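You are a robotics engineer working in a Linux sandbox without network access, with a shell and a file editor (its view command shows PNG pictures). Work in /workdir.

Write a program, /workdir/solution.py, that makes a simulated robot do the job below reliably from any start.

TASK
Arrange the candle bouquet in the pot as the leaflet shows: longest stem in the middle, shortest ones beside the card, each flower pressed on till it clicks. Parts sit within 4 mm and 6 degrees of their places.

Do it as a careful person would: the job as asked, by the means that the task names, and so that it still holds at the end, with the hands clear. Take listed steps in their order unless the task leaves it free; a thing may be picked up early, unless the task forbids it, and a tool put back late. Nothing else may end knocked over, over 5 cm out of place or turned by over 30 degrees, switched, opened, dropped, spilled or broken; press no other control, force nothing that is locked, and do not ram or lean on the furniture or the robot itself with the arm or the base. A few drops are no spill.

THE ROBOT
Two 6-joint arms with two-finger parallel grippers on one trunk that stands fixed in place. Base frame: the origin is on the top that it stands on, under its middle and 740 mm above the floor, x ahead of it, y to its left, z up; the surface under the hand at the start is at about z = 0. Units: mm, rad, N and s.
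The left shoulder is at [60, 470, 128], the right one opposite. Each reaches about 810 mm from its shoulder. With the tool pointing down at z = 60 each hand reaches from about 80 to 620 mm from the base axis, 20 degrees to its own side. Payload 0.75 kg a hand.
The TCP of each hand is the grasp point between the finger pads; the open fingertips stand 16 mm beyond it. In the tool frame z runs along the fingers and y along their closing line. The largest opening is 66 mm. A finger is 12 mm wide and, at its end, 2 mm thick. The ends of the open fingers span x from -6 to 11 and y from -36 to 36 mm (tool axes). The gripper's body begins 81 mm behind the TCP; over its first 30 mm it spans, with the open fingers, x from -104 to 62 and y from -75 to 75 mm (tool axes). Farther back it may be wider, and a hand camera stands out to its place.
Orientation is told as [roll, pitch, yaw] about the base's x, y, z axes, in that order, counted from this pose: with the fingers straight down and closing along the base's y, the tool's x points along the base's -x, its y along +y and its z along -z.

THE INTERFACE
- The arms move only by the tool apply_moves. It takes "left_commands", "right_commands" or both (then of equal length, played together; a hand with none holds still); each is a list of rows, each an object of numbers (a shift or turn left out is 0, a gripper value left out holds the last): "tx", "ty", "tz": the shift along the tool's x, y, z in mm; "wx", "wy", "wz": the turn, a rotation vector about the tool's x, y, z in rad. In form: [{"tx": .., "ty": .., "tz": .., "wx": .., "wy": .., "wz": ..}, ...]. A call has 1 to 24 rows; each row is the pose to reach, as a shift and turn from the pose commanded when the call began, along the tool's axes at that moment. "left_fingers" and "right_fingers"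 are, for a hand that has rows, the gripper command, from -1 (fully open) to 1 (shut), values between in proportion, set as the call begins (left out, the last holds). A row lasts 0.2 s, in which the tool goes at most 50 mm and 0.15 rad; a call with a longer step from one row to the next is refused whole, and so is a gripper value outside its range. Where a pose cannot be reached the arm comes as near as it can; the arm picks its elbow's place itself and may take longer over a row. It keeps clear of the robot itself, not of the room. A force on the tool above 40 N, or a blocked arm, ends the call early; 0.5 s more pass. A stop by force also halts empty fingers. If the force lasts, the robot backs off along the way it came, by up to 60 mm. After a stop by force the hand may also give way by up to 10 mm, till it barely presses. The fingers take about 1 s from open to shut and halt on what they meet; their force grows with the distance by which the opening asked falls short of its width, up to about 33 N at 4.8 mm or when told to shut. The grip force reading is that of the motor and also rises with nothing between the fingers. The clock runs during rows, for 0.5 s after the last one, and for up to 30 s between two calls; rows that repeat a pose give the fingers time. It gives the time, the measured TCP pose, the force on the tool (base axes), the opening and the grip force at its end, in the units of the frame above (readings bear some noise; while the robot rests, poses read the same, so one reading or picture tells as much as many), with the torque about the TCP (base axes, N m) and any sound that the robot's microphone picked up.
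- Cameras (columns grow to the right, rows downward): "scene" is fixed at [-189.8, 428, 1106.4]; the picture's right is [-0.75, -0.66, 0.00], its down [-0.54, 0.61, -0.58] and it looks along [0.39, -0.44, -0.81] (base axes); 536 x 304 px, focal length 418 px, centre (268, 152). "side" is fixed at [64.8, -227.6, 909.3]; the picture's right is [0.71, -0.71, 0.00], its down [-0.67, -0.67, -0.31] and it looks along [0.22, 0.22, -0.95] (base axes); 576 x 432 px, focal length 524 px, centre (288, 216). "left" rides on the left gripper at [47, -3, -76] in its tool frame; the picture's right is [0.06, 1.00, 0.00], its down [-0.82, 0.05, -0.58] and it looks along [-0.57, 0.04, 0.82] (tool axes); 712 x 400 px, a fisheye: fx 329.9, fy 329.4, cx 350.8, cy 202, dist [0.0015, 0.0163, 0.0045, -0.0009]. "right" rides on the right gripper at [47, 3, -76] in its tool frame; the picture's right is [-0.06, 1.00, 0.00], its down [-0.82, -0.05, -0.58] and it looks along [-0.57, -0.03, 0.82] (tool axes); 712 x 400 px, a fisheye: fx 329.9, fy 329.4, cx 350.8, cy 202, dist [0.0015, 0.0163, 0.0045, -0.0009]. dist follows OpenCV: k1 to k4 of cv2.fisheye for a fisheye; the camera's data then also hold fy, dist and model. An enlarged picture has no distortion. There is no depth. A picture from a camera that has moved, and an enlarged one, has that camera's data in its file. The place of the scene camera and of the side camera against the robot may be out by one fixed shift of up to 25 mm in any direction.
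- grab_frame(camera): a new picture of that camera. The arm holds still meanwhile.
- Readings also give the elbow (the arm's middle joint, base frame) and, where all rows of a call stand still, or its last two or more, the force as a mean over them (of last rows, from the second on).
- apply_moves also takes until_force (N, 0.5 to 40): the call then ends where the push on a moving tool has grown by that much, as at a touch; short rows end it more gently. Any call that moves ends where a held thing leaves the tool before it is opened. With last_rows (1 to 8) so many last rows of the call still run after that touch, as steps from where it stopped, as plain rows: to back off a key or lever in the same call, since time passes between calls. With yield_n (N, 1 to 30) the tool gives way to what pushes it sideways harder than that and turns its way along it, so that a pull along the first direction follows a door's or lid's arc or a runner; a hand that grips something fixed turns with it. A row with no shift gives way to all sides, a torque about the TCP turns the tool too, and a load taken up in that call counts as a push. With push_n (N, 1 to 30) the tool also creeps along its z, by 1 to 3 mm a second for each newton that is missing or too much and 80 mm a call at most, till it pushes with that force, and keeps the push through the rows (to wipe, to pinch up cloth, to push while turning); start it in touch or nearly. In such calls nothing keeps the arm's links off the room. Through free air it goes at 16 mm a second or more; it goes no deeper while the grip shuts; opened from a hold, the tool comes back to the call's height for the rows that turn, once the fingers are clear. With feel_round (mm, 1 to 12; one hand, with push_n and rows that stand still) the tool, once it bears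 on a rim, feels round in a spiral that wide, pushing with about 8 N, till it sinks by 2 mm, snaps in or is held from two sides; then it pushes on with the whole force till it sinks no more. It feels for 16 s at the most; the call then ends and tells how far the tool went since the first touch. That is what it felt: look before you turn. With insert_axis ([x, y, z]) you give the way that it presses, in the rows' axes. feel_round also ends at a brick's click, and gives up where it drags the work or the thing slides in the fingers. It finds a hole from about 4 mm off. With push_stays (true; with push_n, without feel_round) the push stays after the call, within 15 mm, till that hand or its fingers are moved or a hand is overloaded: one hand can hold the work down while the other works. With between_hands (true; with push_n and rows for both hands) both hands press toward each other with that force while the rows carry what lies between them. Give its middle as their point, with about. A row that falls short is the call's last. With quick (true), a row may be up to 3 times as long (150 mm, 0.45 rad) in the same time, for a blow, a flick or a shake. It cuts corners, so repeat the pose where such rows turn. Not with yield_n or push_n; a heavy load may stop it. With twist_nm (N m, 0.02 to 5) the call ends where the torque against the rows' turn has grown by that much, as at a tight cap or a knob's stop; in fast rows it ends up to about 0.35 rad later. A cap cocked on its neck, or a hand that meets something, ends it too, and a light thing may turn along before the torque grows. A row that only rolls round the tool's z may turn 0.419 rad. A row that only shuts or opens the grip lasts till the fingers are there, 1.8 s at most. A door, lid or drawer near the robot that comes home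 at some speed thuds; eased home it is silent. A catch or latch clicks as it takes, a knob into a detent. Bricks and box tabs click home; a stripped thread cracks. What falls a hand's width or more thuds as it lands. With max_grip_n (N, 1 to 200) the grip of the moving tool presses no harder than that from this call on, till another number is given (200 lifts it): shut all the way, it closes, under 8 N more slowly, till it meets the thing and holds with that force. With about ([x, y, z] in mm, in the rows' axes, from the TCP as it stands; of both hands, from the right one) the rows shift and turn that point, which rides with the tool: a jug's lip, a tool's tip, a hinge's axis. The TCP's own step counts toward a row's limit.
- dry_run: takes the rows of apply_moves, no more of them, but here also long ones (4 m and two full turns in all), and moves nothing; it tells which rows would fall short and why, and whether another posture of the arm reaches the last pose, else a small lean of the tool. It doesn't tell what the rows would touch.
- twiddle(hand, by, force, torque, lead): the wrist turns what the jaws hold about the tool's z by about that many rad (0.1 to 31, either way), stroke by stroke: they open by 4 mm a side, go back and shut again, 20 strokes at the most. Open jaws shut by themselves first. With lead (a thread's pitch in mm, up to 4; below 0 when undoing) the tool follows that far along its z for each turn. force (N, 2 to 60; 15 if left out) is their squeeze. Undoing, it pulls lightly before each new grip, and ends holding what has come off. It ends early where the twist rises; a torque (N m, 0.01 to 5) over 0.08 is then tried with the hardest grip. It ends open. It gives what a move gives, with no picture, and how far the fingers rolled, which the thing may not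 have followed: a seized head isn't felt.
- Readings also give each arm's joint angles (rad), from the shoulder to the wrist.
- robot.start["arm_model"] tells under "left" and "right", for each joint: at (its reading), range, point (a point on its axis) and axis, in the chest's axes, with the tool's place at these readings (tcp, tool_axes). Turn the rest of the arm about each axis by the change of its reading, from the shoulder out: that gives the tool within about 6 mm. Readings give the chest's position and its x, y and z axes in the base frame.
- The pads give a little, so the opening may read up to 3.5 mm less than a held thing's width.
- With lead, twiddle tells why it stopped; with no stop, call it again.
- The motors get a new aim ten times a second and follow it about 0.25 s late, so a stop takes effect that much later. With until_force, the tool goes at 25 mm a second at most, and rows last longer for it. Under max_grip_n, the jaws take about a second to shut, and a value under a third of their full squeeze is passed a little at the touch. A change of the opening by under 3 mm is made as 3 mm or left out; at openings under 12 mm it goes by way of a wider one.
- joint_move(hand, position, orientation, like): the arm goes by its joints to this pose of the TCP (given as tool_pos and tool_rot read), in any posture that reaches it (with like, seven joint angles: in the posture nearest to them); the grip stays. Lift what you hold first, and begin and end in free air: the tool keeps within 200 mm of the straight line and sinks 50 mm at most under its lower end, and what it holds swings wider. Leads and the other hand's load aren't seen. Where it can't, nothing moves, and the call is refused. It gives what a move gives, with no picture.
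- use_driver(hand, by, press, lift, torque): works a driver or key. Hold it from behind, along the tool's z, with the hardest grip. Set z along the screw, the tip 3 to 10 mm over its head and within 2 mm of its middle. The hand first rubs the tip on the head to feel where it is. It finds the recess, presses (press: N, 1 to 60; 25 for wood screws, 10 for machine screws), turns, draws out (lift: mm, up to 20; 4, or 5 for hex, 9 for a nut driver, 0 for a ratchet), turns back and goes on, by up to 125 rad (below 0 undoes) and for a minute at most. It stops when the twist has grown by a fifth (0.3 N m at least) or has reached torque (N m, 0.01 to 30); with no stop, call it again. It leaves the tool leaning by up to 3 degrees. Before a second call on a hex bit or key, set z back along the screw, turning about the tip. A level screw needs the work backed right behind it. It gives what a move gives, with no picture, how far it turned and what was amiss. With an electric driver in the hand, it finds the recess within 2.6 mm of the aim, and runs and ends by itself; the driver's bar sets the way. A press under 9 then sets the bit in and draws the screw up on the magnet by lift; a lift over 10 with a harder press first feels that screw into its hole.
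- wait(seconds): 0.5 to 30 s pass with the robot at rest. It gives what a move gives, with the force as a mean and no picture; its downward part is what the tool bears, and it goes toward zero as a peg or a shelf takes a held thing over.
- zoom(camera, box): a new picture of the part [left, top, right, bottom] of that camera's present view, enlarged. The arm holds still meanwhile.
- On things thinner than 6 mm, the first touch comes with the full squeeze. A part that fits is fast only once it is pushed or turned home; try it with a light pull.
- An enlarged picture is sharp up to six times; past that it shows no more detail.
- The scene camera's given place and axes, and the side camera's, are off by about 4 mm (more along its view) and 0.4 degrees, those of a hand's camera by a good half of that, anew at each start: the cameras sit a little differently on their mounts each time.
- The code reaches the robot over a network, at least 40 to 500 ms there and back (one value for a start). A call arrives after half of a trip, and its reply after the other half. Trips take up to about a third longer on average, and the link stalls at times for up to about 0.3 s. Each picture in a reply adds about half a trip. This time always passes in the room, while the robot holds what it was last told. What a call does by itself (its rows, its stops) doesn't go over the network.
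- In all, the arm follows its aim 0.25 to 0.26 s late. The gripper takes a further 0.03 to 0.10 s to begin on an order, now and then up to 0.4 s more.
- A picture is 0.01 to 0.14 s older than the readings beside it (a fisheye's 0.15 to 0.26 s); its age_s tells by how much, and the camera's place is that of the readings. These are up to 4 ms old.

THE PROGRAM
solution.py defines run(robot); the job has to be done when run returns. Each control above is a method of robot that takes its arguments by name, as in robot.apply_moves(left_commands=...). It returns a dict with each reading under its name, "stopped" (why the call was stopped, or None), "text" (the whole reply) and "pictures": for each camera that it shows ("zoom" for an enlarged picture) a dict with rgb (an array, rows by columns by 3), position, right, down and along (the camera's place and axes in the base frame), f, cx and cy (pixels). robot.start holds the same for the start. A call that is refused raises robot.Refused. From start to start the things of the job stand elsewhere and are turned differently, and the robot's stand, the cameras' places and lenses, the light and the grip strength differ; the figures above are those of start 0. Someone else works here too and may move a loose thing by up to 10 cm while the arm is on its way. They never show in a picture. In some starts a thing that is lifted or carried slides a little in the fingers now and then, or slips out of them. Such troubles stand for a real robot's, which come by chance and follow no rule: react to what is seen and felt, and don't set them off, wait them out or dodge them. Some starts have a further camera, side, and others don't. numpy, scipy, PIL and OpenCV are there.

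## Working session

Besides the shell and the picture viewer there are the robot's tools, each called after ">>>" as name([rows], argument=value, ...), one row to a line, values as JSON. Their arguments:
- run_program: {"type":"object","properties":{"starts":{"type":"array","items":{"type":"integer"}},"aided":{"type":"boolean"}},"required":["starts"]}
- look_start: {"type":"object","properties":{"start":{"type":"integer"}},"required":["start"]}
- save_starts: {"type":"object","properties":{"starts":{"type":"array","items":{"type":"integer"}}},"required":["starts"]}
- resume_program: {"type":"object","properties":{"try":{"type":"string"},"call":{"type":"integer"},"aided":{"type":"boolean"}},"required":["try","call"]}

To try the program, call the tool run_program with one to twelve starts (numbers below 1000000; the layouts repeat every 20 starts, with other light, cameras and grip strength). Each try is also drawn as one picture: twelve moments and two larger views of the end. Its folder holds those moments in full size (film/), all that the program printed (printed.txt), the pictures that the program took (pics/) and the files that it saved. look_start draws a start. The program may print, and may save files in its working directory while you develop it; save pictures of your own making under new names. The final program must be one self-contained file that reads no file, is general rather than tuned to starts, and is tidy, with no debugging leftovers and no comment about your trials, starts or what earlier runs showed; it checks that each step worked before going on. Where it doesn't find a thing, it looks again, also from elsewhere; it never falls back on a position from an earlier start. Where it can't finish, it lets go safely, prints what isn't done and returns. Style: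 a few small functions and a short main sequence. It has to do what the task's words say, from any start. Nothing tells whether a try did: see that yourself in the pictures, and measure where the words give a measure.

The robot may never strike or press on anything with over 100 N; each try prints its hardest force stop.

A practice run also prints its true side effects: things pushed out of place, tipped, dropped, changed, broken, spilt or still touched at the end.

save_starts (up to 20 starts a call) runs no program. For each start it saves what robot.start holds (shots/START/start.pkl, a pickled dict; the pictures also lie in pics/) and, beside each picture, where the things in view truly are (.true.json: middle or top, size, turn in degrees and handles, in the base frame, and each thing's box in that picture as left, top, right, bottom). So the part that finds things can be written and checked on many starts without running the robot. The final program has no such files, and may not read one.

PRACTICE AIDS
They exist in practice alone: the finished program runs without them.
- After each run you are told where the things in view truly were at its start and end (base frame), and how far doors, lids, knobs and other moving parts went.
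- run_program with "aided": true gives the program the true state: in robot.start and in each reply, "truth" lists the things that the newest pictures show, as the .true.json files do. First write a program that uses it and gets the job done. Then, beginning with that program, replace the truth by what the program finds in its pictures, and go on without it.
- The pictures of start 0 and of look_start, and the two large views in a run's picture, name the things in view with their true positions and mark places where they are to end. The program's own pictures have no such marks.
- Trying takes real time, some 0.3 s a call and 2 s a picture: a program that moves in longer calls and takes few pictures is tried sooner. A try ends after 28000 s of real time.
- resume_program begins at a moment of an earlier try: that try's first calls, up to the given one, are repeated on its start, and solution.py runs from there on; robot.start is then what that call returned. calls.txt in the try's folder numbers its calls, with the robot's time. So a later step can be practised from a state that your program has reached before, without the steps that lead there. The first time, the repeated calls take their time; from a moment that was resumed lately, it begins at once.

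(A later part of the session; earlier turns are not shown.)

```bash
cd /workdir && cat src/d_move.py src/e_plan.py
```

```text
    def call(self, control, **arguments):
        """Run a control of the robot; a stop or a refusal is a trouble."""
        try:
            reply = getattr(self.robot, control)(**arguments)
        except self.robot.Refused as refusal:
            raise Refusal(f'refused: {refusal}')
        self.readings.update(reply)
        self.readings['clicked'] |= 'snap' in str(reply.get('heard'))
        if reply.get('stopped'):
            self.command = self.q - SAG
            raise Trouble(reply['stopped'])
        return reply

    def swing(self, q, halvings=4):
        """Go straight in joint space; what the robot refuses as a whole, in halves."""
        pose = links(self.side, q - SAG)[2]
        try:
            self.call('joint_move', hand=self.hand, position=pose[:3, 3].tolist(), like=np.insert(q - SAG, 2, 0).tolist(),
                      orientation=Rotation.from_matrix(pose[:3, :3] @ DOWNWARD).as_euler('xyz').tolist())
        except Refusal:
            if not halvings:
                raise
            for goal in (self.q + q) / 2, q:
                self.swing(goal, halvings - 1)
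        self.command = q - SAG
        if norm((self.tool() - self.tool(q))[:3, 3]) > 40:
            raise Trouble(f'the {self.hand} arm has not arrived')

    def glide(self, way, step, rest=0, **options):
        """Command the joint angles of way in turn, in rows of about step mm."""
        start, commands = inv(links(self.side, self.command)[2]), [self.command]
        for q in way:
            move = untwist(inv(links(self.side, commands[-1])[2]) @ links(self.side, q)[2])
            count = max(norm(move[:3]), 300 * norm(move[3:])) / step
            commands += list(np.linspace(commands[-1], q, int(min(count, 20 / len(way) - 1)) + 2)[1:])
        rows = [dict(zip(('tx', 'ty', 'tz', 'wx', 'wy', 'wz'), untwist(start @ pose).tolist()))
                for pose in links(self.side, np.array(commands[1:] + commands[-1:] * rest))[2]]
        self.call('apply_moves', **{f'{self.hand}_commands': rows, f'{self.hand}_fingers': 1 - 2 * self.opening / OPEN},
                  **options)
        self.command = commands[-1]

    def grip(self, opening):
        self.opening = opening
        self.glide([self.command], 1, rest=3)

    def holds(self):
        return max(self.width - 6, .5) < self.read('finger_gap') < self.width + 4

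    def reach(self, tool):
        q = self.solve(tool)
        if slack(q) < -.04:
            raise Trouble('out of reach')
        return q

    def slide(self, tool, step=10):
        """Go straight to a pose nearby, leading each joint by its friction."""
        now = self.tool()
        move = untwist(inv(now) @ tool)
        way = np.array([self.reach(now @ twist(move * share)) for share in (.25, .5, .75, 1)])
        self.glide(way - SAG + self.bias + np.clip(way[-1] - self.q, -FRICTION, FRICTION), step, rest=2)

    def settle(self, tool, back, tolerance=1., tries=3):
        """Come to a pose from a little way back, so that every joint arrives moving."""
        q = self.reach(tool)
        run = q - self.solve(shift(back) @ tool, q)
        run = np.sign(run) * np.maximum(abs(run), 2.5 * FRICTION)
        for _ in range(tries):
            self.glide([q - run - SAG + self.bias, q - SAG + self.bias + np.sign(run) * FRICTION], 8, rest=2)
            if norm((self.tool()[:3, 3] - tool[:3, 3]) * [1, 1, .5]) < tolerance:
                return
            self.bias = np.clip(self.bias + .5 * (q - self.q), -FRICTION, FRICTION)

    def creep(self, tool):
        """Come to a pose close by without first going back, by urging on the joints that fall short."""
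        self.slide(tool, 3)
        for _ in range(10):
            if norm((self.tool()[:3, 3] - tool[:3, 3]) * [1, 1, .4]) < .7:
                return
            self.glide([self.command + .7 * (self.reach(tool) - self.q)], 2, rest=1)

    def lower(self, tool, force, step=5):
        """Sink to a pose, holding the line, till there, bearing with force or clicked; tell what height is left."""
        for _ in range(40):
            height = self.tool()[2, 3] - tool[2, 3]
            if height < 1 or self.read('force')[2] > force or self.readings['clicked']:
                break
            level, below = self.reach(rise(height) @ tool), self.reach(rise(max(height - step, 0)) @ tool)
            self.glide([self.command + .6 * (level - self.q) + below - level], 2)
        return height

    def feel(self):
        """Feel round for a hole while pressing lightly down. The robot stops the call once the tool has sunk."""
        with suppress(Trouble):
            self.glide([self.command], 1, rest=1, push_n=8, feel_round=4, insert_axis=(-self.reading()[2, :3]).tolist())
        self.command = self.q


# ---------------------------------------------------------------- planning

class Room:
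    """What the arms have to keep clear of."""

    def __init__(self, robot):
        self.readings = dict(robot.start, clicked=False)
        self.arms = [Arm(robot, hand, self.readings) for hand in SIDES]
        self.calibrated = False
        self.pot = None
        self.home = None        # where the pot stood, if it has been turned since
        self.loose = []
        self.placed = {}        # for each of the PLACES that is filled, the part in it
        self.unseen = 190       # the height up to which anything may stand, till the table has been seen
        self.far, self.left = 440, 360
        self.setbacks = 0       # the troubles since a part was last placed
        self.tried = []         # the arms that have gone for a part since then

    def other(self, arm):
        return self.arms[arm is self.arms[0]]

    def things(self, but=None):
        return [thing for thing in [self.pot, *self.placed.values(), *self.loose] if thing and thing is not but]

    def held(self):
        return [Thing(arm.load.kind, arm.tool() @ arm.load.pose) for arm in self.arms if arm.load]

    def space(self, points, things):
        """The free space round points. The table counts as lower for fingertips, which may touch it."""
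        x, y, z = np.moveaxis(points.astype(np.float32), -1, 0)
        table, trunk = np.maximum(z + 3, np.minimum(3 * z + 6, 9)), np.hypot(x, y)
        leaflet, next_kit = .8 * (self.far - x) + .58 * z, np.maximum(self.left - y, z - 100)
        free = [table - self.unseen, leaflet, next_kit, x + 150, 640 - x, 620 - abs(y), trunk - 28, np.maximum(trunk - 58, z - 70)]
        return np.minimum.reduce(free + [distance(thing, points) for thing in things])

    def clearance(self, arm, q, gap, things, load=None):
        centres, radii = arm.balls(q, gap, load)
        return (self.space(centres, things) - radii).min(-1)

    def apart(self, arm, q, other_q):
        """How far the arm at q is from the other arm at other_q."""
        other = self.other(arm)
        (a, ra), (b, rb) = arm.balls(q, arm.opening, arm.load), other.balls(other_q[None], other.opening, other.load)
        a, ra, b, rb = a[:, ra > 5], ra[ra > 5], b[0, rb > 5], rb[rb > 5]
        square = (a * a).sum(-1)[..., None] + (b * b).sum(-1) - 2 * a @ b.T
        return (np.sqrt(abs(square)) - ra[:, None] - rb).min((1, 2))

    def safety(self, arm, q):
        free = self.clearance(arm, q, arm.read('finger_gap'), self.things(), arm.load)
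        return np.minimum(free, self.apart(arm, q, self.other(arm).q) - 20)


def passable(room, arm, a, b, margins, wide):
    """Whether the way from joint angles a to b is clear by wide; near its ends it may be as tight as they are."""
    ends = arm.balls(np.linspace(a, b, 5), OPEN)[0]
    length = norm(np.diff(ends, axis=0), axis=-1).max(-1).sum()
    share = np.linspace(0, 1, int(length / 20) + 3)[1:-1]
    need = np.minimum(margins[0] + .1 * length * share, margins[1] + .1 * length * (1 - share)) - 3
    for part in (slice(1, None, 3), slice(None)):
        if len(share[part]) and (room.safety(arm, a + np.outer(share[part], b - a)) < np.minimum(need[part], wide)).any():
            return False
    return True


def scatter(arm, ends):
    """Joint angles round the ends of a way: raised, drawn back, folded towards the rest pose, with the wrist turned."""
    tools, (up, back, inward, fold, unwind, stir) = arm.tool(ends), RANDOM.random((6, 45, 2, 1)) ** 1.5
    home = unit(([60, -470 * arm.side, 0] - tools[:, :3, 3]) * [1, 1, 0])
    q = arm.solve(shift(up * [0, 0, 280] - 100 * back * tools[:, :3, 2] + 220 * inward * home) @ tools, ends)
    wrist = np.arange(6) > 2
    q += fold * np.where(wrist, unwind, 1) * (REST - q) + wrist * stir * RANDOM.normal(0, .7, q.shape)
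    return np.r_[[REST], q[slack(q) > 0]]


def detour(room, arm, goal, wide):
    """A short way to goal that is clear by wide; or None."""
    ends = np.array([arm.q, goal])
    nodes = scatter(arm, ends)
    nodes = np.r_[ends, nodes[room.safety(arm, nodes) > wide]]
    margin, free = room.safety(arm, nodes), set()
    tight = np.r_[0, 0, 80 / np.minimum(margin[2:], 150)]
    cost = norm((nodes[:, None] - nodes) * [1, 1, 1, .3, .4, .2], axis=-1) * (2 + tight + tight[:, None]) + .8
    for _ in range(200):
        following, legs = dijkstra(cost, indices=1, return_predecessors=True)[1], [(0, 0)]
        if following[0] < 0:
            break
        while legs[-1][1] != 1:
            legs.append((legs[-1][1], following[legs[-1][1]]))
        for i, j in legs[1:]:
            if (i, j) not in free and not passable(room, arm, nodes[i], nodes[j], margin[[i, j]], wide):
                cost[i, j] = cost[j, i] = np.inf
                break
            free.add((i, j))
        else:
            return [nodes[j] for _, j in legs[1:]]


def travel(room, arm, *goals):
    """Go to one of the goals (joint angles), by as wide a way as can be found."""
    for wide, goal in product((40, 40, 28, 28, 18, 18, 18, 12, 12, 12), goals):
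        way = detour(room, arm, goal, wide)
        if way:
            for q in way:
                arm.swing(q)
            return
    raise NoWay(f'no free way for the {arm.hand} arm')


def park(room, arm):
    if abs(arm.q - REST).max() > .1:
        travel(room, arm, REST)
    if not arm.load and arm.opening < OPEN:
        arm.grip(OPEN)


def rate(room, arm, part, pose, grasps):
    """For each grasp and turn, by what margin the arm can come, hold the part at pose, and go."""
    tools = pose @ part.kind.turns @ np.array([grasp.tool for grasp in grasps])[:, None]
    widths = np.array([grasp.width for grasp in grasps])
    q = arm.solve(tools, np.zeros(6))
    stages = [(arm.solve(tools @ rise(-d), q), SPARE) for d in (0, 20, 45)]
    stages += [(arm.solve(rise(d) @ tools, q), 0) for d in (20, 45)]
    free = np.min([np.minimum(60 * slack(v) + 2, 40 * (abs(v[..., 4]) - .1)) for v, _ in stages], 0)
    free[np.max([abs(v - q).max(-1) for v, _ in stages], 0) > .7] = -9
    limber = free.clip(0, 30) / 20
    for (v, spare), width in product(stages, np.unique(widths)):
        live = (free > 0) & (widths == width)[:, None]
        free[live] = np.minimum(free[live], room.clearance(arm, v[live], width + spare, room.things(but=part)))
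    free[free > 0] = np.minimum(free[free > 0], room.apart(arm, stages[2][0][free > 0], REST) - 45)
    roomy = free.copy()
    for height in 40, 90:
        v = arm.solve(rise(height) @ tools[free > 0] @ rise(-45), q[free > 0])
        roomy[free > 0] = np.minimum(roomy[free > 0], room.clearance(arm, v, widths.min() + SPARE, room.things(but=part)))
    own = []
    for grasp in grasps:
        balls = hand_balls(grasp.width + SPARE)
        own.append((distance(Thing(part.kind, inv(grasp.tool)), balls[:, :3]) - balls[:, 3]).min())
    return np.minimum(free, np.clip(np.add(own, 3), -9, 7)[:, None]) + roomy.clip(0, 30) / 10 + limber - 1


@dataclass(eq=False)
class Move:
    """One arm takes the part in this grasp, for a place in the bouquet or else for a spot on the table."""
    merit: float
    arm: Arm
    part: Thing
    grasp: Grasp
    place: Thing = None
    spot: np.ndarray = None


def best_move(room, part, goal):
    moves, grasps = [], part.kind.grasps
    for arm in room.arms:
        pick, put = (rate(room, arm, part, pose, grasps) for pose in (part.pose, goal))
        for grasp, turn, margin in zip(grasps, pick.argmax(1), np.minimum(pick.max(1), put.max(1))):
            merit = margin - grasp.cost - 3 * max(3 - margin, 0) - min(2 * room.tried.count(arm), 4)
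            moves.append(Move(merit, arm, part, replace(grasp, tool=part.kind.turns[turn] @ grasp.tool)))
    return max(moves, key=lambda move: move.merit)


def free_spots(room, kind, count):
    """Poses in which a part may be put down on the open table."""
    points = RANDOM.uniform([120, -250, 0], [400, 200, 0], (300, 3))
    free = np.minimum.reduce([distance(thing, points) for thing in room.things()] + [norm(points, axis=1) - 70])
    points = points[np.argsort(-np.minimum(free, 60 + kind.length / 3) - RANDOM.random(300))[:count]]
    lying = rise(min(kind.solids[0][:-2]) + 2) @ spin(np.pi / 2, 1, 2) @ rise(-kind.centre)
    return [shift(point) @ (rise(1) if kind in FLOWERS and i % 2 else spin(RANDOM.uniform(0, 7)) @ lying)
            for i, point in enumerate(points)]


def release_pose(room, place):
    """Where a part is let go: a flower pressed home, the others just short of the floor of their hole."""
    return room.pot.pose @ place.pose @ rise(0 if place in STEM_UNDER else SHORT_BY)


def plan(room, part, place):
    """Bring the part to its place, or first to a spot on the table where it can be taken better."""
    goal = release_pose(room, place)
    best = replace(best_move(room, part, goal), place=place)
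    for spot in free_spots(room, part.kind, 16) if best.merit < 1 else ():
        first = best_move(room, part, spot)
        merit = min(first.merit, best_move(room, Thing(part.kind, spot), goal).merit) - 2
        if merit > best.merit:
            best = replace(first, merit=merit, spot=spot)
    return best


def slot_merit(room):
    """How well a hand can put the card in with the pot as it stands, best of all straight from where the card is."""
    goal, card = release_pose(room, PLACES[-1]), next(thing for thing in room.loose if thing.kind is CARD)
    return max(best_move(room, card, goal).merit, *(rate(room, arm, card, goal, CARD.grasps).max() - 4 for arm in room.arms))


def home_merit(room):
    """Above zero if the pot is as good as back where it stood."""
    off = untwist(inv(room.home) @ room.pot.pose)
    return 6 - max(norm(off[:2]) / 6, np.degrees(abs(off[5])) / 3)


def pulled(room, handle, angle):
    """The room as it will be once the pot is pulled round by the stem in this place."""
    pivot, after = room.pot.pose @ shift(-TRAIL * unit(handle.pose[:3, 3] * [1, 1, 0])), copy(room)
    after.pot, after.placed = copy(room.pot), {place: copy(part) for place, part in room.placed.items()}
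    move_pot(after, pivot @ spin(angle) @ inv(pivot) @ room.pot.pose)
    return after


def plan_turn(room, merit_of):
    """The grip on a stem, and the angle by which to pull the pot round, that lead to the best merit."""
    options, now = [], merit_of(room)
    for handle, angle in product(HANDLES, np.radians(range(-90, 91, 10))):
        stem, stages = room.placed[handle], [pulled(room, handle, share * angle) for share in (0, .8, 1.05)]
        merit = min(map(merit_of, stages[1:])) - abs(angle)
        elbowroom = min(room.space(carry(stage.pot.pose, lathe((62, -55))), room.loose).min() for stage in stages[1:])
        for arm in room.arms if merit > now and elbowroom > 14 else ():
            free = np.min([rate(stage, arm, part, nearest_turn(part.pose, stem.pose), LOW_GRASPS)
                           for stage in stages for part in [stage.placed[handle]]], 0)
            i, turn = np.unravel_index(free.argmax(), free.shape)
            grasp = replace(LOW_GRASPS[i], tool=TURNS[turn] @ LOW_GRASPS[i].tool)
            if free.max() > 2:
                options.append((Move(merit + min(2 * free.max() - 8, free.max() / 2), arm, stem, grasp, handle), angle))
    if not options:
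        raise Trouble('the pot cannot be turned')
    return max(options, key=lambda option: option[0].merit)
```

```bash
cd /workdir && cat src/f_see.py src/g_pot.py
```

```text
# ---------------------------------------------------------------- seeing

# From which hue to which (degrees), and how strong.
COLOURS = {'clay': (14, 31.3, .6), 'wood': (31.3, 42.5, .45), 'yellow': (41, 68, .8), 'green': (70, 150, .4),
           'purple': (-130, -34, .3), 'pink': (-42, 16, .36), 'print': (-20, 22, .3), 'stick': (27, 44, .45),
           'leaf': (58, 150, .25)}


def tones(rgb):
    """Two colour differences and the brightness, all as logarithms."""
    r, g, b = np.moveaxis(np.log(cv2.GaussianBlur(rgb.astype(np.float32), (0, 0), .8) + 6), -1, 0)
    return np.dstack([r - (g + b) / 2, .866 * (g - b), np.maximum(np.maximum(r, g), b)])


def table_tone(rgb):
    tone = tones(rgb).reshape(-1, 3)
    grey = tone[(norm(tone[:, :2], axis=1) < .25) & (tone[:, 2] > np.percentile(tone[:, 2], 90) - .8)]
    return np.median(grey, 0)


def ramp(x, low, high):
    return np.clip((x - low) / (high - low), 0, 1)


def likeness(tone, colour):
    """How much these tones, taken against the table's, look like the colour."""
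    strength, light = np.hypot(tone[..., 0], tone[..., 1]), tone[..., 2]
    if colour == 'hole':
        return -light / .6
    if colour == 'dark':
        return ramp(light, -.55, -.7) * (1 - likeness(tone, 'green'))
    if colour == 'table':
        return (strength < .2) & (abs(light) < .35)
    if colour == 'white':                   # brighter than the table, or warmer, in the glow of the block or the pot
        plain = np.clip(1.2 + 2.5 * light, .3, 2.7) + ramp(tone[..., 0], .08, .16)
        return np.maximum(ramp(strength, .48, .36) * plain, 1.5 * likeness(tone, 'print'))
    hue, (low, high, usual) = np.degrees(np.arctan2(tone[..., 1], tone[..., 0])), COLOURS[colour]
    if colour in ('green', 'yellow'):       # in the pot's glow a stem turns dark olive, and a rose deep orange
        low = low - (28 * ramp(light, -.5, -.9) if colour == 'green' else 6 * ramp(strength, .7, .9))
    shade = np.clip(1.2 - 1.5 * light, .6, 2) if colour == 'stick' else 1
    return ramp(np.minimum(hue - low, high - hue), -1.5, 1.5) * ramp(strength / usual, .2, .9) * shade


def pixels(camera, x, y, z):
    """Where points, given in the camera's axes, are in its picture."""
    if camera.get('model') == 'fisheye':
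        off = np.hypot(x, y) + 1e-9
        angle = np.arctan2(off, z)
        z = off / (angle * np.polyval([*camera['dist'][::-1], 1], angle * angle) + 1e-9)
    return np.stack([camera['cx'] + camera['f'] * x / z, camera['cy'] + camera.get('fy', camera['f']) * y / z], -1)


class View:
    """A picture from a hand camera: the whole frame, or enlarged round some points."""

    def __init__(self, room, arm, points=None):
        arm.call('wait', seconds=.5)
        self.room, self.arm, self.q = room, arm, arm.q
        self.hands = np.vstack([each.body() for each in room.arms])
        self.other_tool = room.other(arm).tool()
        if points is None:
            self.camera = arm.call('grab_frame', camera=arm.hand)['pictures'][arm.hand]
        else:
            spots = pixels(arm.camera, *carry(inv(arm.eye(self.q)), points).T)
            size = np.array(arm.camera['rgb'].shape[1::-1])
            half = np.clip(np.ptp(spots, axis=0).max() / 2 + 25, 50, 195)
            centre = np.clip((spots.min(0) + spots.max(0)) / 2, half, size - half)
            box = np.r_[centre - half, centre + half].astype(int).tolist()
            self.camera = arm.call('zoom', camera=arm.hand, box=box)['pictures']['zoom']
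        rgb = self.camera.pop('rgb')
        if arm.white is None:
            arm.white = table_tone(rgb)
        self.tone = (tones(rgb) - arm.white).astype(np.float32)
        self.offset = inv(arm.reading() @ arm.mount) @ lens(self.camera)
        self.place()

    def place(self):
        self.pose = self.arm.eye(self.q) @ self.offset

    def project(self, points):
        return pixels(self.camera, *np.moveaxis(carry(inv(self.pose), points), -1, 0))

    def shows(self, spots):
        return ((spots > 2) & (spots < np.array(self.tone.shape[1::-1]) - 3)).all(-1)

    def sample(self, spots):
        spots = spots.astype(np.float32)
        return cv2.remap(self.tone, spots[..., 0], spots[..., 1], cv2.INTER_LINEAR, borderMode=cv2.BORDER_REPLICATE)


def outline(view, pose, pieces, is_hole):
    """Points on the outline of convex pieces, or of a hole through them, with their normals in the picture."""
    hulls = []
    for piece in pieces:
        piece = carry(pose, piece)
        ring = piece[cv2.convexHull(view.project(piece).astype(np.float32), returnPoints=False)[:, 0]]
        corners = view.project(ring)
        sides = np.roll(corners, -1, 0) - corners
        arc = np.r_[0, np.cumsum(norm(sides, axis=1))]
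        marks = np.linspace(0, arc[-1], int(np.clip(arc[-1] / 10, 16, 120)), endpoint=False)
        points = np.stack([np.interp(marks, arc, np.r_[v, v[0]]) for v in ring.T], 1)
        normals = unit(sides[:, ::-1] * [1, -1])
        hulls.append((points, normals[np.searchsorted(arc, marks, 'right') - 1], normals, (normals * corners).sum(1)))
    kept = []
    for hull in hulls:
        spots, keep = view.project(hull[0]), np.ones(len(hull[0]), bool)
        for other in hulls:
            if other is not hull:
                outside = (spots @ other[2].T - other[3]).max(1)
                keep &= outside < 0 if is_hole else outside > 2
        kept.append(np.c_[hull[0], hull[1]][keep & view.shows(spots)])
    return np.split(np.vstack(kept), [3], 1)


def screened(points, eyes, balls, things, colour=None):
    """Whether the points are hidden from the eyes by balls or things, or stand before a thing of their colour."""
    way, steps = unit(eyes - points)[..., None, :], np.arange(-128, 130, 5)
    rays, offsets = points[..., None, :] + way * steps[:, None], balls[:, :3] - points[..., None, :]
    along, reach = (offsets * way).sum(-1), norm(eyes - points, axis=-1)[..., None] - balls[:, 3] - 10
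    hidden = ((along > 0) & (along < reach) & ((offsets ** 2).sum(-1) - along ** 2 < (balls[:, 3] + 2.5) ** 2)).any(-1)
    for thing in things:
        hidden |= (distance(thing, rays if thing.kind.colour == colour else rays[..., steps > 3, :]) < 1).any(-1)
    return hidden


def others(room, thing):
    """All that is known in the room, but for the thing itself."""
    things = room.things() + room.held()
    alike = [other for other in things if other.kind.name == thing.kind.name]
    itself = min(alike, key=lambda other: norm(other.middle - thing.middle), default=None)
    return [other for other in things if other is not itself]


def edges(view, pose, kind, reach, things):
    """The outline points in plain sight, their normals in the picture, how far out the edge lies (nan: none), their weight."""
    found = []
    for colour, pieces in kind.shapes:
        points, normals = outline(view, pose, pieces, colour == 'hole')
        plain = ~screened(points, view.pose[:3, 3], view.hands, things, colour)
        points, normals = points[plain], normals[plain]
        if not len(points):
            continue
        steps = np.arange(-26.5, 27) * reach / 20
        scale = view.camera['f'] / carry(inv(view.pose), points)[:, 2:]
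        tone = view.sample(view.project(points)[:, None] + (steps * scale)[..., None] * normals[:, None])
        total = np.cumsum(likeness(tone, colour), 1)
        contrast = (2 * total[:, 6:47] - total[:, :41] - total[:, 12:53]) / 6
        best = (contrast * (1 - .3 * np.linspace(-1, 1, 41) ** 2)).argmax(1)
        out = np.where(contrast.max(1) > .4, (best - 20) * reach / 20, np.nan)
        ragged = np.searchsorted(kind.ragged, carry(inv(pose), points)[:, 2]) == 1
        found.append(np.c_[points, normals, out, np.where(ragged, .05, 1)])
    return np.vstack(found + [np.zeros((0, 7))])


def fit(thing, views, spread, pivot=0, shake=.05, reaches=(8, 5, 3, 2, 1.5)):
    """The thing's pose that brings its outline onto the edges in the views, and the share that then matches.

    spread tells how far it may be off: sideways, up, in tilt and in turn, about the point pivot up its axis.
    shake tells how far each camera may be off, and the views are corrected by what is found.
    """
    centre, things = (thing.pose @ rise(pivot))[:3, 3], others(views[0].room, thing)
    prior = 1 / np.r_[np.repeat(spread, [2, 1, 2, 1]), [shake] * 2 * len(views)] ** 2
    total, pose = np.zeros(len(prior)), thing.pose
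    for reach in reaches:
        rows, gaps, weights, shown = [], [], [], np.zeros(2)
        for i, view in enumerate(views):
            found = edges(view, pose, thing.kind, reach, things)
            shown += len(found), found[:, 6].sum()
            points, normals, out, weight = np.split(found[np.isfinite(found[:, 5])], [3, 5, 6], 1)
            local = carry(inv(view.pose), points)
            across = np.c_[normals, -(normals * local[:, :2]).sum(1) / local[:, 2]] @ view.pose[:3, :3].T
            rows.append(np.c_[across, np.cross(points - centre - total[:3], across), np.kron(np.eye(len(views))[i], normals)])
            gaps.append(out[:, 0])
            weights.append(weight[:, 0])
        rows, gaps, weights, step = np.vstack(rows), np.concatenate(gaps), np.concatenate(weights), np.zeros(len(prior))
        for scale in (reach, reach / 2, reach / 4, reach / 4):
            trust = rows.T * weights / (1 + weights ** .5 * ((gaps - rows @ step) / scale) ** 2) ** 2
            step = np.linalg.solve(trust @ rows + np.diag(prior), trust @ gaps - prior * total)
        total += step
        pose = shift(centre) @ twist(total[:6]) @ shift(-centre) @ thing.pose
        for view, nudge in zip(views, step[6:].reshape(-1, 2)):
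            view.pose = view.pose @ shift(np.r_[-nudge, 0])
    matched = weights @ np.exp(-weights ** .5 * (1.5 * (gaps - rows @ step) / reach) ** 2)
    return pose, matched / (shown[1] + 1e-9) * min(shown[0] / 30, 1)


def sight(room, arm, eyes, thing):
    """The share of the thing that stands out plainly for this arm's camera, from each of the eyes."""
    points = np.vstack([piece for _, pieces in thing.kind.shapes for piece in pieces])
    points = points[np.searchsorted(thing.kind.ragged, points[:, 2]) != 1]
    points = carry(thing.pose, points[::len(points) // 30 + 1])
    return 1 - screened(points, eyes[:, None], room.other(arm).body(), others(room, thing), thing.kind.colour).mean(1)


def crowding(heading, other):
    """The cost of two views that look along nearly the same line, and so tell little of depth."""
    return -np.log(np.sin(heading - other) ** 2 + .03)


def turn_to(room, arm, points, slopes, known=(), things=(), closest=160, roll=.6):
    """Point the arm's camera at the points, from above by slopes (degrees), with the things in sight.

    It looks across the known views; a first view leaves room for a second one across it.
    """
    middle, count = (points.min(0) + points.max(0)) / 2, 4000
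    closest = max(closest, 2.2 * norm(points - middle, axis=1).max())
    away, heading = closest + 250 * RANDOM.random(count) ** 2, RANDOM.uniform(0, 2 * np.pi, count)
    eyes = shift(middle) @ spin(heading) @ pitch(np.radians(90 + RANDOM.uniform(*slopes, count))) @ rise(-away)
    tools = eyes @ spin(RANDOM.normal(0, roll, count)) @ pitch(RANDOM.uniform(.35, .5, count)) @ shift(-arm.mount[:3, 3])
    q = arm.solve(tools)
    cost = (away - closest) / 200 + .08 * norm(q - arm.q, axis=1)
    good = np.flatnonzero((slack(q) > .15) & (abs(q[:, 4]) > .3) & (tools[:, 2, 3] > 75))
    margin = room.safety(arm, q[good])
    cost[good] -= np.minimum(margin, 50) / 50
    good = good[margin > 18][np.argsort(cost[good[margin > 18]])]
    good = np.concatenate([good[heading[good] // .2 == sector][:16] for sector in range(32)])
    q, heading, cost = q[good], heading[good], cost[good]
    cost -= 4 * sum(sight(room, arm, eyes[good, :3, 3], thing) for thing in things)
    if known:
        cost += np.max([crowding(heading, np.arctan2(*(middle - pose[:3, 3])[1::-1])) for pose in known], 0)
    else:
        cost += (cost + crowding(heading[:, None], heading)).min(1, initial=99)
    travel(room, arm, *q[np.argsort(cost)[:5]])


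def corners(thing, inset=0):
    """Points round a thing."""
    rings = [lathe((max(half) - inset, z0 + inset), (max(half) - inset, z1 - inset)) for *half, z0, z1 in thing.kind.solids]
    return carry(thing.pose, np.vstack(rings)[::6])


def look(room, arm, things, slopes, known=(), frame=None):
    """An enlarged view of the things, or of the points frame, from a new place."""
    frame = np.vstack([corners(thing) for thing in things]) if frame is None else frame
    turn_to(room, arm, frame, slopes, known, things)
    return View(room, arm, frame)


def best_fit(things, views, *spread, **options):
    """The best of some guesses, fitted to the views, and its match."""
    poses, results = [view.pose for view in views], []
    for thing in things:
        pose, match = fit(thing, views, *spread, **options)
        results.append((Thing(thing.kind, pose), match))
        for view, pose in zip(views, poses):
            view.pose = pose
    return max(results, key=lambda result: result[1])
# ---------------------------------------------------------------- finding the pot, and calibrating on it

SWEEP = [(230, 150), (380, 170), (330, 20), (380, -50), (330, -210), (140, -120)]
TABLE = grid(np.arange(0, 541, 4), np.arange(-360, 361, 4), np.arange(2, 180, 4)).astype(np.float32)


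def sweep(room):
    """Whole frames of the table from above, from many sides, taken by empty hands."""
    views, arms = [], [arm for arm in room.arms if not arm.load]
    for x, y in SWEEP:
        arm = arms[0 if y > 0 else -1]
        park(room, room.other(arm))
        for slopes in (45, 60), (60, 85):
            with suppress(NoWay):
                turn_to(room, arm, np.array([[x, y, 40]]), slopes, [view.pose for view in views[-2:]], closest=270)
                views.append(View(room, arm))
    park(room, arm)
    return views


def fit_body(pose, view):
    return fit(Thing(POT_BODY, pose), [view], [30, 30, .05, .001], -30, reaches=(60, 40, 25, 15, 8, 5))


def move_pot(room, pose):
    for thing in room.placed.values():
        thing.pose = pose @ inv(room.pot.pose) @ thing.pose
    room.pot = room.pot or Thing(POT, pose)
    room.pot.pose = pose


def find_pot(room, views):
    """The pot stands where most views show clay, turned so that its holes fall on dark spots."""
    points = TABLE[:, :, 13]
    votes = sum(likeness(view.sample(spots), 'clay') * view.shows(spots)
                for view in views for spots in [view.project(points)])
    votes = ndimage.gaussian_filter(votes, 8)
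    pose, darkness = shift([*points.reshape(-1, 3)[votes.argmax(), :2], POT_TOP]), 0
    turns = spin(np.radians(np.arange(0, 360, 2)))
    for view in views:
        seen, match = fit_body(pose, view)
        light = view.sample(view.project(carry(seen @ turns, [[x, y, -1] for *_, x, y in HOLES + [SLOT]])))[..., 2]
        darkness = darkness + (np.median(light) - light).clip(0, .6).sum(1) * (match > .4)
    pose = pose @ turns[ndimage.gaussian_filter1d(darkness, 1.5, mode='wrap').argmax()]
    pot, _ = best_fit([Thing(POT, pose)], views, [9, .01, 1e-4, .05], shake=2, reaches=(25, 12, 8, 6, 5))
    if not darkness.any():
        raise Trouble('the pot is not to be seen')
    move_pot(room, pot.pose)


def adjust(room, sightings):
    """Fit the pot's place and both arms' calibrations to all sightings of the pot."""
    def misfit(x):
        room.pot.pose = shift([*x[:2], POT_TOP]) @ spin(x[2])
        gaps = [x[3:]]
        for arm, values in zip(room.arms, x[3:].reshape(2, -1)):
            arm.calibration = values * SPREAD
            if sightings[arm]:
                q, seen = map(np.array, zip(*sightings[arm]))
                gaps += list(untwist(inv(room.pot.pose) @ arm.eye(q) @ seen) / np.repeat([.7, .0035], 3))
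        return np.concatenate(gaps)

    start = np.r_[untwist(room.pot.pose)[[0, 1, 5]], np.ravel([arm.calibration / SPREAD for arm in room.arms])]
    misfit(least_squares(misfit, start, loss='soft_l1', f_scale=2, ftol=1e-4).x)


def calibrate(room, sightings, slopes, count):
    """Add about count sightings of the pot for each arm."""
    for arm in room.arms:
        park(room, room.other(arm))
        seen = sightings[arm]
        wanted, eyes = len(seen) + count, [arm.eye(q) for q, _ in seen]
        for _ in range(2 * count):
            turn_to(room, arm, corners(room.pot), slopes, eyes, [room.pot], roll=1.)
            pose, match = fit_body(room.pot.pose, View(room, arm))
            limit = max(80 / (1 + len(seen)), 16)
            if match < .2 or norm((pose - room.pot.pose)[:3, 3]) > limit:
                raise Trouble('the pot is not where it was')
            view = View(room, arm, corners(Thing(POT, pose)))
            eyes.append(view.pose)
            turned = [Thing(POT, pose @ spin(angle)) for angle in (-.12, 0, .12)]
            pot, match = best_fit(turned, [view], [9, 9, .1, .1], reaches=(6, 4, 3, 2, 1.5))
            if match > .5 and norm(untwist(inv(room.pot.pose) @ pot.pose)[3:]) < limit / 300:
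                seen.append((view.q, view.offset @ inv(view.pose) @ pot.pose))
                adjust(room, sightings)
            if len(seen) == wanted:
                break
        if len(seen) < 3:
            raise Trouble(f'the {arm.hand} camera does not make out the pot')
```

```bash
cd /workdir && cat src/h_survey.py
```

```text
# ---------------------------------------------------------------- finding the parts

def hulls(room, views):
    """For each colour, the cells over the table that most views show in it, placed things left out."""
    cells, colours = TABLE.reshape(-1, 3), ('leaf', 'pink', 'purple', 'yellow', 'wood', 'white')
    votes = np.zeros((len(cells), len(colours)), np.int8)
    for view in views:
        least = view.tone[..., 2] - norm(view.tone[..., :2], axis=-1)
        bright = (ndimage.white_tophat(least, 25) > .2) & (likeness(view.tone, 'white') > 1.3)
        masks = [likeness(view.tone, colour) > .6 for colour in colours[:-1]] + [bright]
        seen = np.dstack([cv2.dilate(mask.astype(np.uint8), np.ones((3, 3))) for mask in masks]) > 0
        dark, clay = (likeness(view.tone, colour) > .5 for colour in ('dark', 'clay'))
        ballots = np.where(seen, 2, np.where(np.array([dark, dark | clay])[..., None], 0, -3)).astype(np.int8)
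        for part in np.array_split(np.arange(len(cells)), 8):
            spots = view.project(cells[part])
            part, (u, v) = part[view.shows(spots)], spots[view.shows(spots)].round().astype(int).T
            votes[part] += ballots[(cells[part, 2] < POT_TOP).astype(int), v, u]
    found = {}
    for colour, count in zip(colours, votes.T):
        points = cells[count > 4].astype(float)
        for thing in [room.pot, *room.placed.values()]:
            points = points[distance(thing, points) > (2 if thing is room.pot else 10)]
        found[colour] = points
    return found


def clusters(points, least):
    """The groups of cells that nearly adjoin."""
    cells, mask = tuple(((points - TABLE[0, 0, 0]) / 4).round().astype(int).T), np.zeros(TABLE.shape[:3], bool)
    mask[cells] = True
    labels = ndimage.label(ndimage.binary_dilation(mask), np.ones((3, 3, 3)))[0][cells]
    return [points[labels == label] for label in np.flatnonzero(np.bincount(labels) >= least)]


def blobs(group):
    """The middles of the round heaps in a group of cells."""
    while len(group) > 150:
        middle = group[np.argmax((cdist(group[::9], group) < 18).sum(1)) * 9]
        for _ in range(4):
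            middle = group[norm(group - middle, axis=1) < 26].mean(0)
        yield middle
        group = group[norm(group - middle, axis=1) > 32]


def attitudes(kind, middle, count):
    """A flower standing there, or lying in any of count directions."""
    leans = [np.eye(4)] + [spin(2 * np.pi * i / count) @ pitch(np.pi / 2) for i in range(count)]
    return [Thing(kind, shift(middle) @ lean @ rise(-kind.centre)) for lean in leans]


def guesses(colour, group):
    """For each thing that may have given these cells, the poses that it may have."""
    middle, size = group.mean(0), np.ptp(group, axis=0)
    axis, level = (np.linalg.eigh(np.cov(group.T[:n]))[1][:, -1] for n in (3, 2))
    heading = spin(np.arctan2(level[1], level[0]))
    if colour == 'wood':
        return [[Thing(BLOCK, shift([*middle[:2], 0]) @ heading)]] * (len(group) > 3000)
    if colour == 'white':
        leans = [spin(angle, 1, 2) @ rise(-53) for angle in (0, 1.57, -1.57)]
        return [[Thing(CARD, shift(middle) @ heading @ lean) for lean in leans]] * int(28 < norm(size) < 90)
    if colour == 'leaf':
        along, top = (group - middle) @ axis, group[:, 2].max()
        standing = size[2] > .6 * norm(size[:2])
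        kind = min((LONG, MEDIUM, SHORT), key=lambda kind: abs(kind.length - (top - 2 if standing else np.ptp(along))))
        ends = [(middle + along.max() * axis, axis), (middle + along.min() * axis, -axis)]
        ends += [([*middle[:2], kind.length + 6], np.array([0, 0, 1]))] * int(standing)
        return [[Thing(kind, pointing(*end) @ rise(-kind.length)) for end in ends]]
    kind = next(kind for kind in KIT if kind.colour == colour)
    return [attitudes(kind, middle, 5) for middle in blobs(group)] if size.max() < 110 else []


def find_parts(room, views):
    """Note the loose things; return the kinds that are missing."""
    missing, room.loose = list(KIT), []
    options = [things for colour, points in hulls(room, views).items() for group in clusters(points, 15)
               for things in guesses(colour, group)]
    options += [[Thing(place.kind, room.pot.pose @ place.pose)] for place, stem in STEM_UNDER.items()
                if stem in room.placed and place not in room.placed]
    found = [best_fit(things, views, [5, 4, .04, .1], things[0].kind.centre, shake=1, reaches=(12, 8, 6, 5))
             for things in options]
    for thing in [*room.placed] + [arm.load for arm in room.arms if arm.load]:
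        missing.remove(thing.kind)
    for thing, match in sorted(found, key=lambda result: -result[1] - (result[0].kind is BLOCK)):
        points = corners(thing)
        rests = min(points[:, 2].min(), *(distance(other, points).min() for other in room.things())) < 14
        alone = all(norm(thing.middle - other.middle) > 20 for other in room.loose if other.kind is not BLOCK)
        if match > .22 and thing.kind in missing and rests and alone:
            missing.remove(thing.kind)
            room.loose.append(thing)
    return missing


def find_placed(room, views):
    """Note which places are filled. A flower counts only if it has clicked."""
    for place in PLACES:
        if any(STEM_UNDER.get(other) is place for other in room.placed):
            continue
        part = room.placed.get(place, Thing(place.kind, room.pot.pose @ place.pose))
        match = best_fit([part], views, [2, 1, .01, .01], shake=1, reaches=(6, 4, 3))[1]
        if match > .45 and place not in STEM_UNDER:
            room.placed[place] = part
        elif match < .12:
            room.placed.pop(place, None)


def survey(room):
    """Find the pot and the parts; the first time, calibrate the arms as well."""
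    for arm in room.arms:
        park(room, arm)
    room.unseen = max([190] + [corners(part)[:, 2].max() + 10 for part in room.placed.values()])
    room.loose = []
    views, sightings = sweep(room), {arm: [] for arm in room.arms}
    find_pot(room, views)
    if not room.calibrated:
        calibrate(room, sightings, (40, 80), 4)
        for view in views:
            view.place()
    find_placed(room, views)
    if find_parts(room, views):
        find_parts(room, views + sweep(room))
    room.unseen = 0
    room.far = max(room.far, *(thing.middle[0] + thing.kind.solids[0][0] + 10 for thing in room.things()))
    if not room.calibrated:
        room.left = max(thing.middle[1] for thing in room.things()) + 85
        calibrate(room, sightings, (20, 45), 3)
        room.calibrated = True


def watch(room, arm):
    """Make sure, with this arm's camera as it stands, that no bare table shows where a thing should be."""
    view = View(room, arm)
    for thing in room.pot, *room.loose:
        if thing.kind is POT or thing.kind in FLOWERS:
            spots = view.project(corners(thing, 12))
            if (likeness(view.sample(spots[None])[0], 'table') & view.shows(spots)).mean() > .3:
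                raise Trouble(f'the {thing.kind.name} is not where it was')


def stands(flower, views):
    """Whether the flower opens upwards: there the folds of its petals cast fine shadows, while its side is smooth."""
    points, folds = flower.middle + lathe((2, 14), (5, 13), (7, 12)), []
    for view in views:
        scale = view.camera['f'] / norm(view.pose[:3, 3] - flower.middle)
        fine, coarse = (cv2.GaussianBlur(view.tone[..., 2], (0, 0), size * scale) for size in (.3, 1))
        spots = view.project(points).astype(np.float32)[None]
        folds.append(cv2.remap(abs(fine - coarse), spots[..., 0], spots[..., 1], cv2.INTER_LINEAR).clip(0, .1))
    return np.mean(folds) > .025


def turned(thing, turn):
    """The thing, turned about its middle."""
    return Thing(thing.kind, thing.pose @ rise(thing.kind.centre) @ turn @ rise(-thing.kind.centre))


def refit(guesses, views, tilt=.2):
    kind = guesses[0].kind
    thing, match = best_fit(guesses, views, [5, 4, tilt, .4], kind.centre, shake=1, reaches=(8, 5, 4, 3, 2, 1.5))
    if match < .25:
        raise Trouble(f'the {kind.name} is not where it was')
    return thing, match


def inspect(room, part):
    """Measure a loose part from close by."""
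    arm, views, is_flower = room.arms[int(part.middle[1] < 0)], [], part.kind in FLOWERS
    park(room, room.other(arm))
    for slopes in (50, 70) if is_flower else (35, 55), (30, 50):
        views.append(look(room, arm, [part], slopes, [view.pose for view in views]))
        watch(room, room.other(arm))
        found = refit(attitudes(part.kind, part.middle, 8) if is_flower else [part, turned(part, pitch(np.pi))], views)[0]
    if is_flower and stands(found, views):
        found = refit(attitudes(part.kind, found.middle, 0), views, 1e-4)[0]
    elif is_flower:
        views.append(look(room, arm, [found], (30, 60), [view.pose for view in views]))
        found = refit(attitudes(part.kind, found.middle, 16)[1:], views, .05)[0]
    lowest = min(carry(found.pose, piece)[:, 2].min() for _, pieces in part.kind.shapes for piece in pieces)
    part.pose = rise(-lowest * (lowest < 2.5)) @ found.pose
```

```bash
cd /workdir && cat src/i_work.py
```

```text
# ---------------------------------------------------------------- the work

def approach(room, arm, tool, offset):
    """Travel to the pose offset from the tool pose, in the posture that was rated for it."""
    travel(room, arm, arm.solve(offset, arm.solve(tool, np.zeros(6))))


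def seize(room, move):
    """Close in on the part by the hand's own camera and grip it."""
    arm, part, grasp = move.arm, move.part, move.grasp
    park(room, room.other(arm))
    arm.width = grasp.width
    arm.grip(grasp.width + SPARE)
    approach(room, arm, part.pose @ grasp.tool, part.pose @ grasp.tool @ rise(-50))
    for back in (22, 0):
        watch(room, room.other(arm))
        view = View(room, arm, corners(part))
        part.pose, match = fit(part, [view], [2, 1, .005, .02], part.kind.centre, reaches=(6, 4, 3, 2, 1.5))
        if match < .2:
            raise Trouble(f'the {part.kind.name} is not where it was')
        tool = part.pose @ grasp.tool @ rise(-back)
        arm.settle(tool, -15 * tool[:3, 2], 3 if back else 1.2)
    arm.grip(0)
    arm.grip(0)
    if not arm.holds():
        raise Trouble(f'the {part.kind.name} is not between the fingers')


def take(room, move):
    room.tried.append(move.arm)
    seize(room, move)
    room.loose.remove(move.part)
    arm, start = move.arm, move.arm.tool()
    arm.load = Thing(move.part.kind, inv(start) @ move.part.pose)
    for height in 8, 22, 45:
        arm.slide(rise(height) @ start, 4)
    watch(room, room.other(arm))


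def margins(room, arm, goal):
    """By what margin the arm can set its load down at goal, for each turn of the load."""
    return rate(room, arm, arm.load, goal, [Grasp(inv(arm.load.pose), arm.width, 0)])[0]


def hover(room, arm, goal, height):
    """Carry the load to height over goal, turned as suits the arm best."""
    park(room, room.other(arm))
    free = margins(room, arm, goal)
    if free.max() < -2:
        raise Trouble(f'the {arm.load.kind.name} cannot be set down as it is held')
    arm.load.pose = arm.load.pose @ inv(arm.load.kind.turns[free.argmax()])
    tool = goal @ inv(arm.load.pose)
    approach(room, arm, tool, rise(height) @ tool)


def let_go(arm):
    """Open the fingers and draw back; return the thing that they held."""
    part, arm.load = arm.load and Thing(arm.load.kind, arm.tool() @ arm.load.pose), None
    for opening in arm.read('finger_gap') + 4, arm.width + SPARE:
        arm.grip(min(opening, OPEN))
    arm.slide(arm.tool() @ rise(-45), 6)
    return part


def put_down(room, arm, spot=None):
    """Put the load on the table: on the spot given, or where that is easiest."""
    if spot is None:
        spot = max(free_spots(room, arm.load.kind, 16), key=lambda spot: margins(room, arm, spot).max() + 3 * spot[2, 2])
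    hover(room, arm, spot, 30)
    arm.lower(spot @ inv(arm.load.pose), 10)
    room.loose.append(let_go(arm))
    park(room, arm)


def support(room, place):
    return room.placed[STEM_UNDER[place]] if place in STEM_UNDER else room.pot


def entry(room, place):
    """The pose of a part as it meets its hole or its peg."""
    pose = room.pot.pose @ place.pose @ rise(DEPTH)
    if place in STEM_UNDER:
        stem = support(room, place)
        pose[:3, 3] = carry(stem.pose, [[0, 0, stem.kind.length]])[0]
    return pose


def two_views(room, arm, things, slopes, frame=None):
    first = look(room, arm, things, slopes, frame=frame)
    return [first, look(room, arm, things, slopes, [first.pose], frame)]


def find_again(room, thing, views):
    """Correct the place of the pot, or of a stem in it, by the views."""
    if thing is room.pot:
        pose, match = fit(thing, views, [3, .01, 1e-4, .02], shake=1.5)
    else:
        pose, match = fit(thing, views, [3, 1, .01, .001], thing.kind.length, shake=1)
    if match < .35:
        raise Trouble(f'the {thing.kind.name} is not where it was')
    if thing is room.pot:
        move_pot(room, pose)
    thing.pose = pose


def measure(room, arm, place):
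    """Let the other hand see the load over its place, and correct both; tell how large the correction is."""
    (load,), under, gate = room.held(), support(room, place), entry(room, place)
    before = gate @ inv(arm.load.pose)
    frame = np.r_[corners(load), corners(under)[6:] if under is room.pot else carry(gate, lathe((9, -50)))]
    views = two_views(room, room.other(arm), [load, under], (20, 45) if under is room.pot else (0, 25), frame)
    find_again(room, under, views)
    for view in views:
        view.pose = arm.tool() @ inv(view.other_tool) @ view.pose
    (load,), pivot = room.held(), inv(arm.load.pose)[2, 3]
    fits = [best_fit([load], views, spread, pivot, reaches=(reach, 8, 5, 3, 2, 1.5))
            for spread, reach in (([3, 3, .003 if place in STEM_UNDER else .05, .05], 5), ([6, 6, .2, .1], 16))]
    slid = fits[1][1] > fits[0][1] + .1 and (place not in STEM_UNDER or fits[1][0].pose[:3, 2] @ load.pose[:3, 2] < .992)
    load, match = fits[int(slid)]
    if match < .35:
        raise Trouble(f'the {place.kind.name} is not in the hand as it was')
    arm.load.pose = inv(arm.tool()) @ load.pose
    return norm(untwist(inv(entry(room, place)) @ before @ arm.load.pose) * [1, 1, .4, 40, 40, 20])


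def line_up(room, arm, place):
    """Bring the load to just over its entry, and correct its pose till the pictures agree with it."""
    correction = np.inf
    for _ in range(6):
        close = correction < 8
        if close:
            arm.settle(entry(room, place) @ rise(7) @ inv(arm.load.pose), [0, 0, 15], 1.5)
        else:
            hover(room, arm, release_pose(room, place), 25 + (PEG if place in STEM_UNDER else DEPTH - SHORT_BY))
        correction = measure(room, arm, place)
        if close and correction < 2.5:
            return arm.settle(entry(room, place) @ rise(5) @ inv(arm.load.pose), [0, 0, 15], .8, 4)
    raise Trouble(f'the {place.kind.name} does not come into line')


def set_in(room, arm, place):
    """Lower a stem or the card into its hole."""
    tool = release_pose(room, place) @ inv(arm.load.pose)
    if arm.lower(tool, 12, 4) > 8:
        arm.feel()
    if arm.tool()[2, 3] - tool[2, 3] > 8:
        raise Trouble(f'the {place.kind.name} does not go into its hole')


def press_on(room, arm, place):
    """Slide a flower onto its peg and press till it clicks; then ease off, with the stem upright."""
    room.readings['clicked'] = False
    home = entry(room, place) @ rise(-PEG) @ inv(arm.load.pose)
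    if arm.lower(rise(2) @ home, 12, 3) > 4:
        raise Trouble(f'the {place.kind.name} does not go onto its peg')
    arm.lower(rise(-15) @ home, 36, 3)
    if not room.readings['clicked']:
        raise Trouble(f'the {place.kind.name} does not click')
    room.readings['clicked'] = False
    arm.creep(rise(1) @ release_pose(room, place) @ inv(arm.load.pose))


def check(room, arm, place):
    """By what shift a placed part is off its place, as this arm's camera sees it."""
    part = room.placed[place]
    views = two_views(room, arm, [part, room.pot], (20, 40), np.r_[corners(part), corners(room.pot)[6:]])
    find_again(room, room.pot, views)
    part.pose, match = fit(part, views, [3, 3, .015 if place in STEM_UNDER else .04, .04], part.kind.centre)
    if match < .3 or part.pose[2, 2] < np.cos(np.radians(6)):
        raise Trouble(f'the {part.kind.name} is not in its place')
    return part.middle - Thing(place.kind, room.pot.pose @ place.pose).middle


def deliver(room, arm, place):
    line_up(room, arm, place)
    (press_on if place in STEM_UNDER else set_in)(room, arm, place)
    room.placed[place], room.setbacks, room.tried = Thing(place.kind, room.pot.pose @ place.pose), 0, []
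    let_go(arm)
    park(room, arm)
    check(room, room.other(arm), place)


def straighten(room, flower, lean):
    """Stand a leaning flower upright by closing the fingers on it where it should be."""
    moves = []
    for arm in room.arms:
        for grasp, margins in zip(flower.kind.grasps, rate(room, arm, flower, flower.pose, flower.kind.grasps)):
            for tool, margin in zip(flower.kind.turns @ grasp.tool, margins):
                closing = (flower.pose @ tool)[:3, 1]
                merit = margin - grasp.cost - 3 * max(5 - margin, 0) - 2 * norm(np.cross(closing, lean))
                moves.append(Move(merit, arm, flower, replace(grasp, tool=tool @ shift([0, -closing @ lean, 0]))))
    move = max(moves, key=lambda move: move.merit)
    if move.merit < -10:
        raise Trouble(f'the {flower.kind.name} leans and cannot be reached')
    seize(room, move)
    tool = move.arm.tool()
    across = lean - tool[:3, 1] * (tool[:3, 1] @ lean)
    if norm(across) > 1.2:
        move.arm.creep(shift(-across) @ tool)
    let_go(move.arm)
    park(room, move.arm)


def review(room):
    """The holes are loose enough to let a tall flower lean out of its place; straighten those that do, the peony last."""
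    arm, further = room.arms[int(room.pot.middle[1] < 0)], {place: np.zeros(3) for place in TALL}
    for _ in range(12):
        park(room, room.other(arm))
        leans = [(place, lean) for place in TALL if norm(lean := check(room, arm, place) * [1, 1, 0]) > 2.8]
        if not leans:
            return
        place, lean = leans[-1]
        straighten(room, room.placed[place], .9 * lean + further[place])
        further[place] += .2 * lean
    raise Trouble('a flower keeps leaning')


def turn_pot(room, merit_of):
    """Pull the pot round by one of its stems, and find it anew."""
    move, angle = plan_turn(room, merit_of)
    if room.home is None:
        room.home = room.pot.pose
    seize(room, move)
    hold = shift(-move.part.middle) @ move.arm.tool()
    for _ in range(8):
        move_pot(room, pulled(room, move.place, angle / 8).pot.pose)
        move.arm.slide(shift(move.part.middle) @ hold, 4)
    move.arm.slide(move.arm.tool(), 4)      # take the strain off the arm
    let_go(move.arm)
    survey(room)


def next_place(room):
    """The place that is due, and the parts for it; of two places alike, the one farther from the parts."""
    kind = next(place.kind for place in PLACES if place not in room.placed)
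    parts = [part for part in room.loose if part.kind is kind]
    places = [place for place in PLACES if place.kind is kind and place not in room.placed]
    return max(places, key=lambda place: sum(norm(release_pose(room, place)[:3, 3] - part.middle) for part in parts)), parts


def work(room):
    """Make one move towards the finished bouquet."""
    place, parts = next_place(room)
    for arm in room.arms:
        if arm.load and arm.load.kind is place.kind and room.setbacks % 3:
            return deliver(room, arm, place)
        if arm.load:
            return put_down(room, arm)
    if not parts:
        raise Trouble(f'no {place.kind.name} is to be seen')
    if place.kind is CARD and slot_merit(room) < 0:
        return turn_pot(room, slot_merit)
    part = max(parts, key=lambda part: best_move(room, part, release_pose(room, place)).merit)
    inspect(room, part)
    move = plan(room, part, place)
    if move.merit < -10:
        raise Trouble(f'the {part.kind.name} cannot be brought to its place')
    take(room, move)
    if move.place:
        deliver(room, move.arm, place)
    else:
        put_down(room, move.arm, move.spot)


def attempt(step, *arguments):
    """Whether a step worked; if not, say why."""
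    try:
        step(*arguments)
        return True
    except Trouble as trouble:
        print(f'Trouble: {trouble}.')
        return False


def back_out(room, arm):
    """After a trouble, draw the hand away from the things."""
    near = room.safety(arm, arm.q[None])[0] < 18
    if arm.load and arm.holds():
        if near:
            arm.slide(rise(40) @ arm.tool(), 6)
    elif arm.load or near:
        let_go(arm)


def arrange(room):
    survey(room)
    for _ in range(3 * len(PLACES)):
        if len(room.placed) < len(PLACES):
            work(room)
        elif room.home is not None and home_merit(room) < 0:
            turn_pot(room, home_merit)
        else:
            return review(room)
    raise Trouble('the parts do not come to their places')


def run(robot):
    room = Room(robot)
    while not (finished := attempt(arrange, room)) and room.setbacks < 6:
        room.setbacks += 1
        for arm in room.arms:
            attempt(back_out, room, arm)
    for arm in room.arms:
        attempt(back_out, room, arm)
        if arm.load:
            attempt(put_down, room, arm)
        attempt(park, room, arm)
    undone = [place.kind.name for place in PLACES if place not in room.placed] or ['the last check of the flowers']
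    print('The bouquet is finished.' if finished else f"Not done: {', '.join(undone)}.")
```

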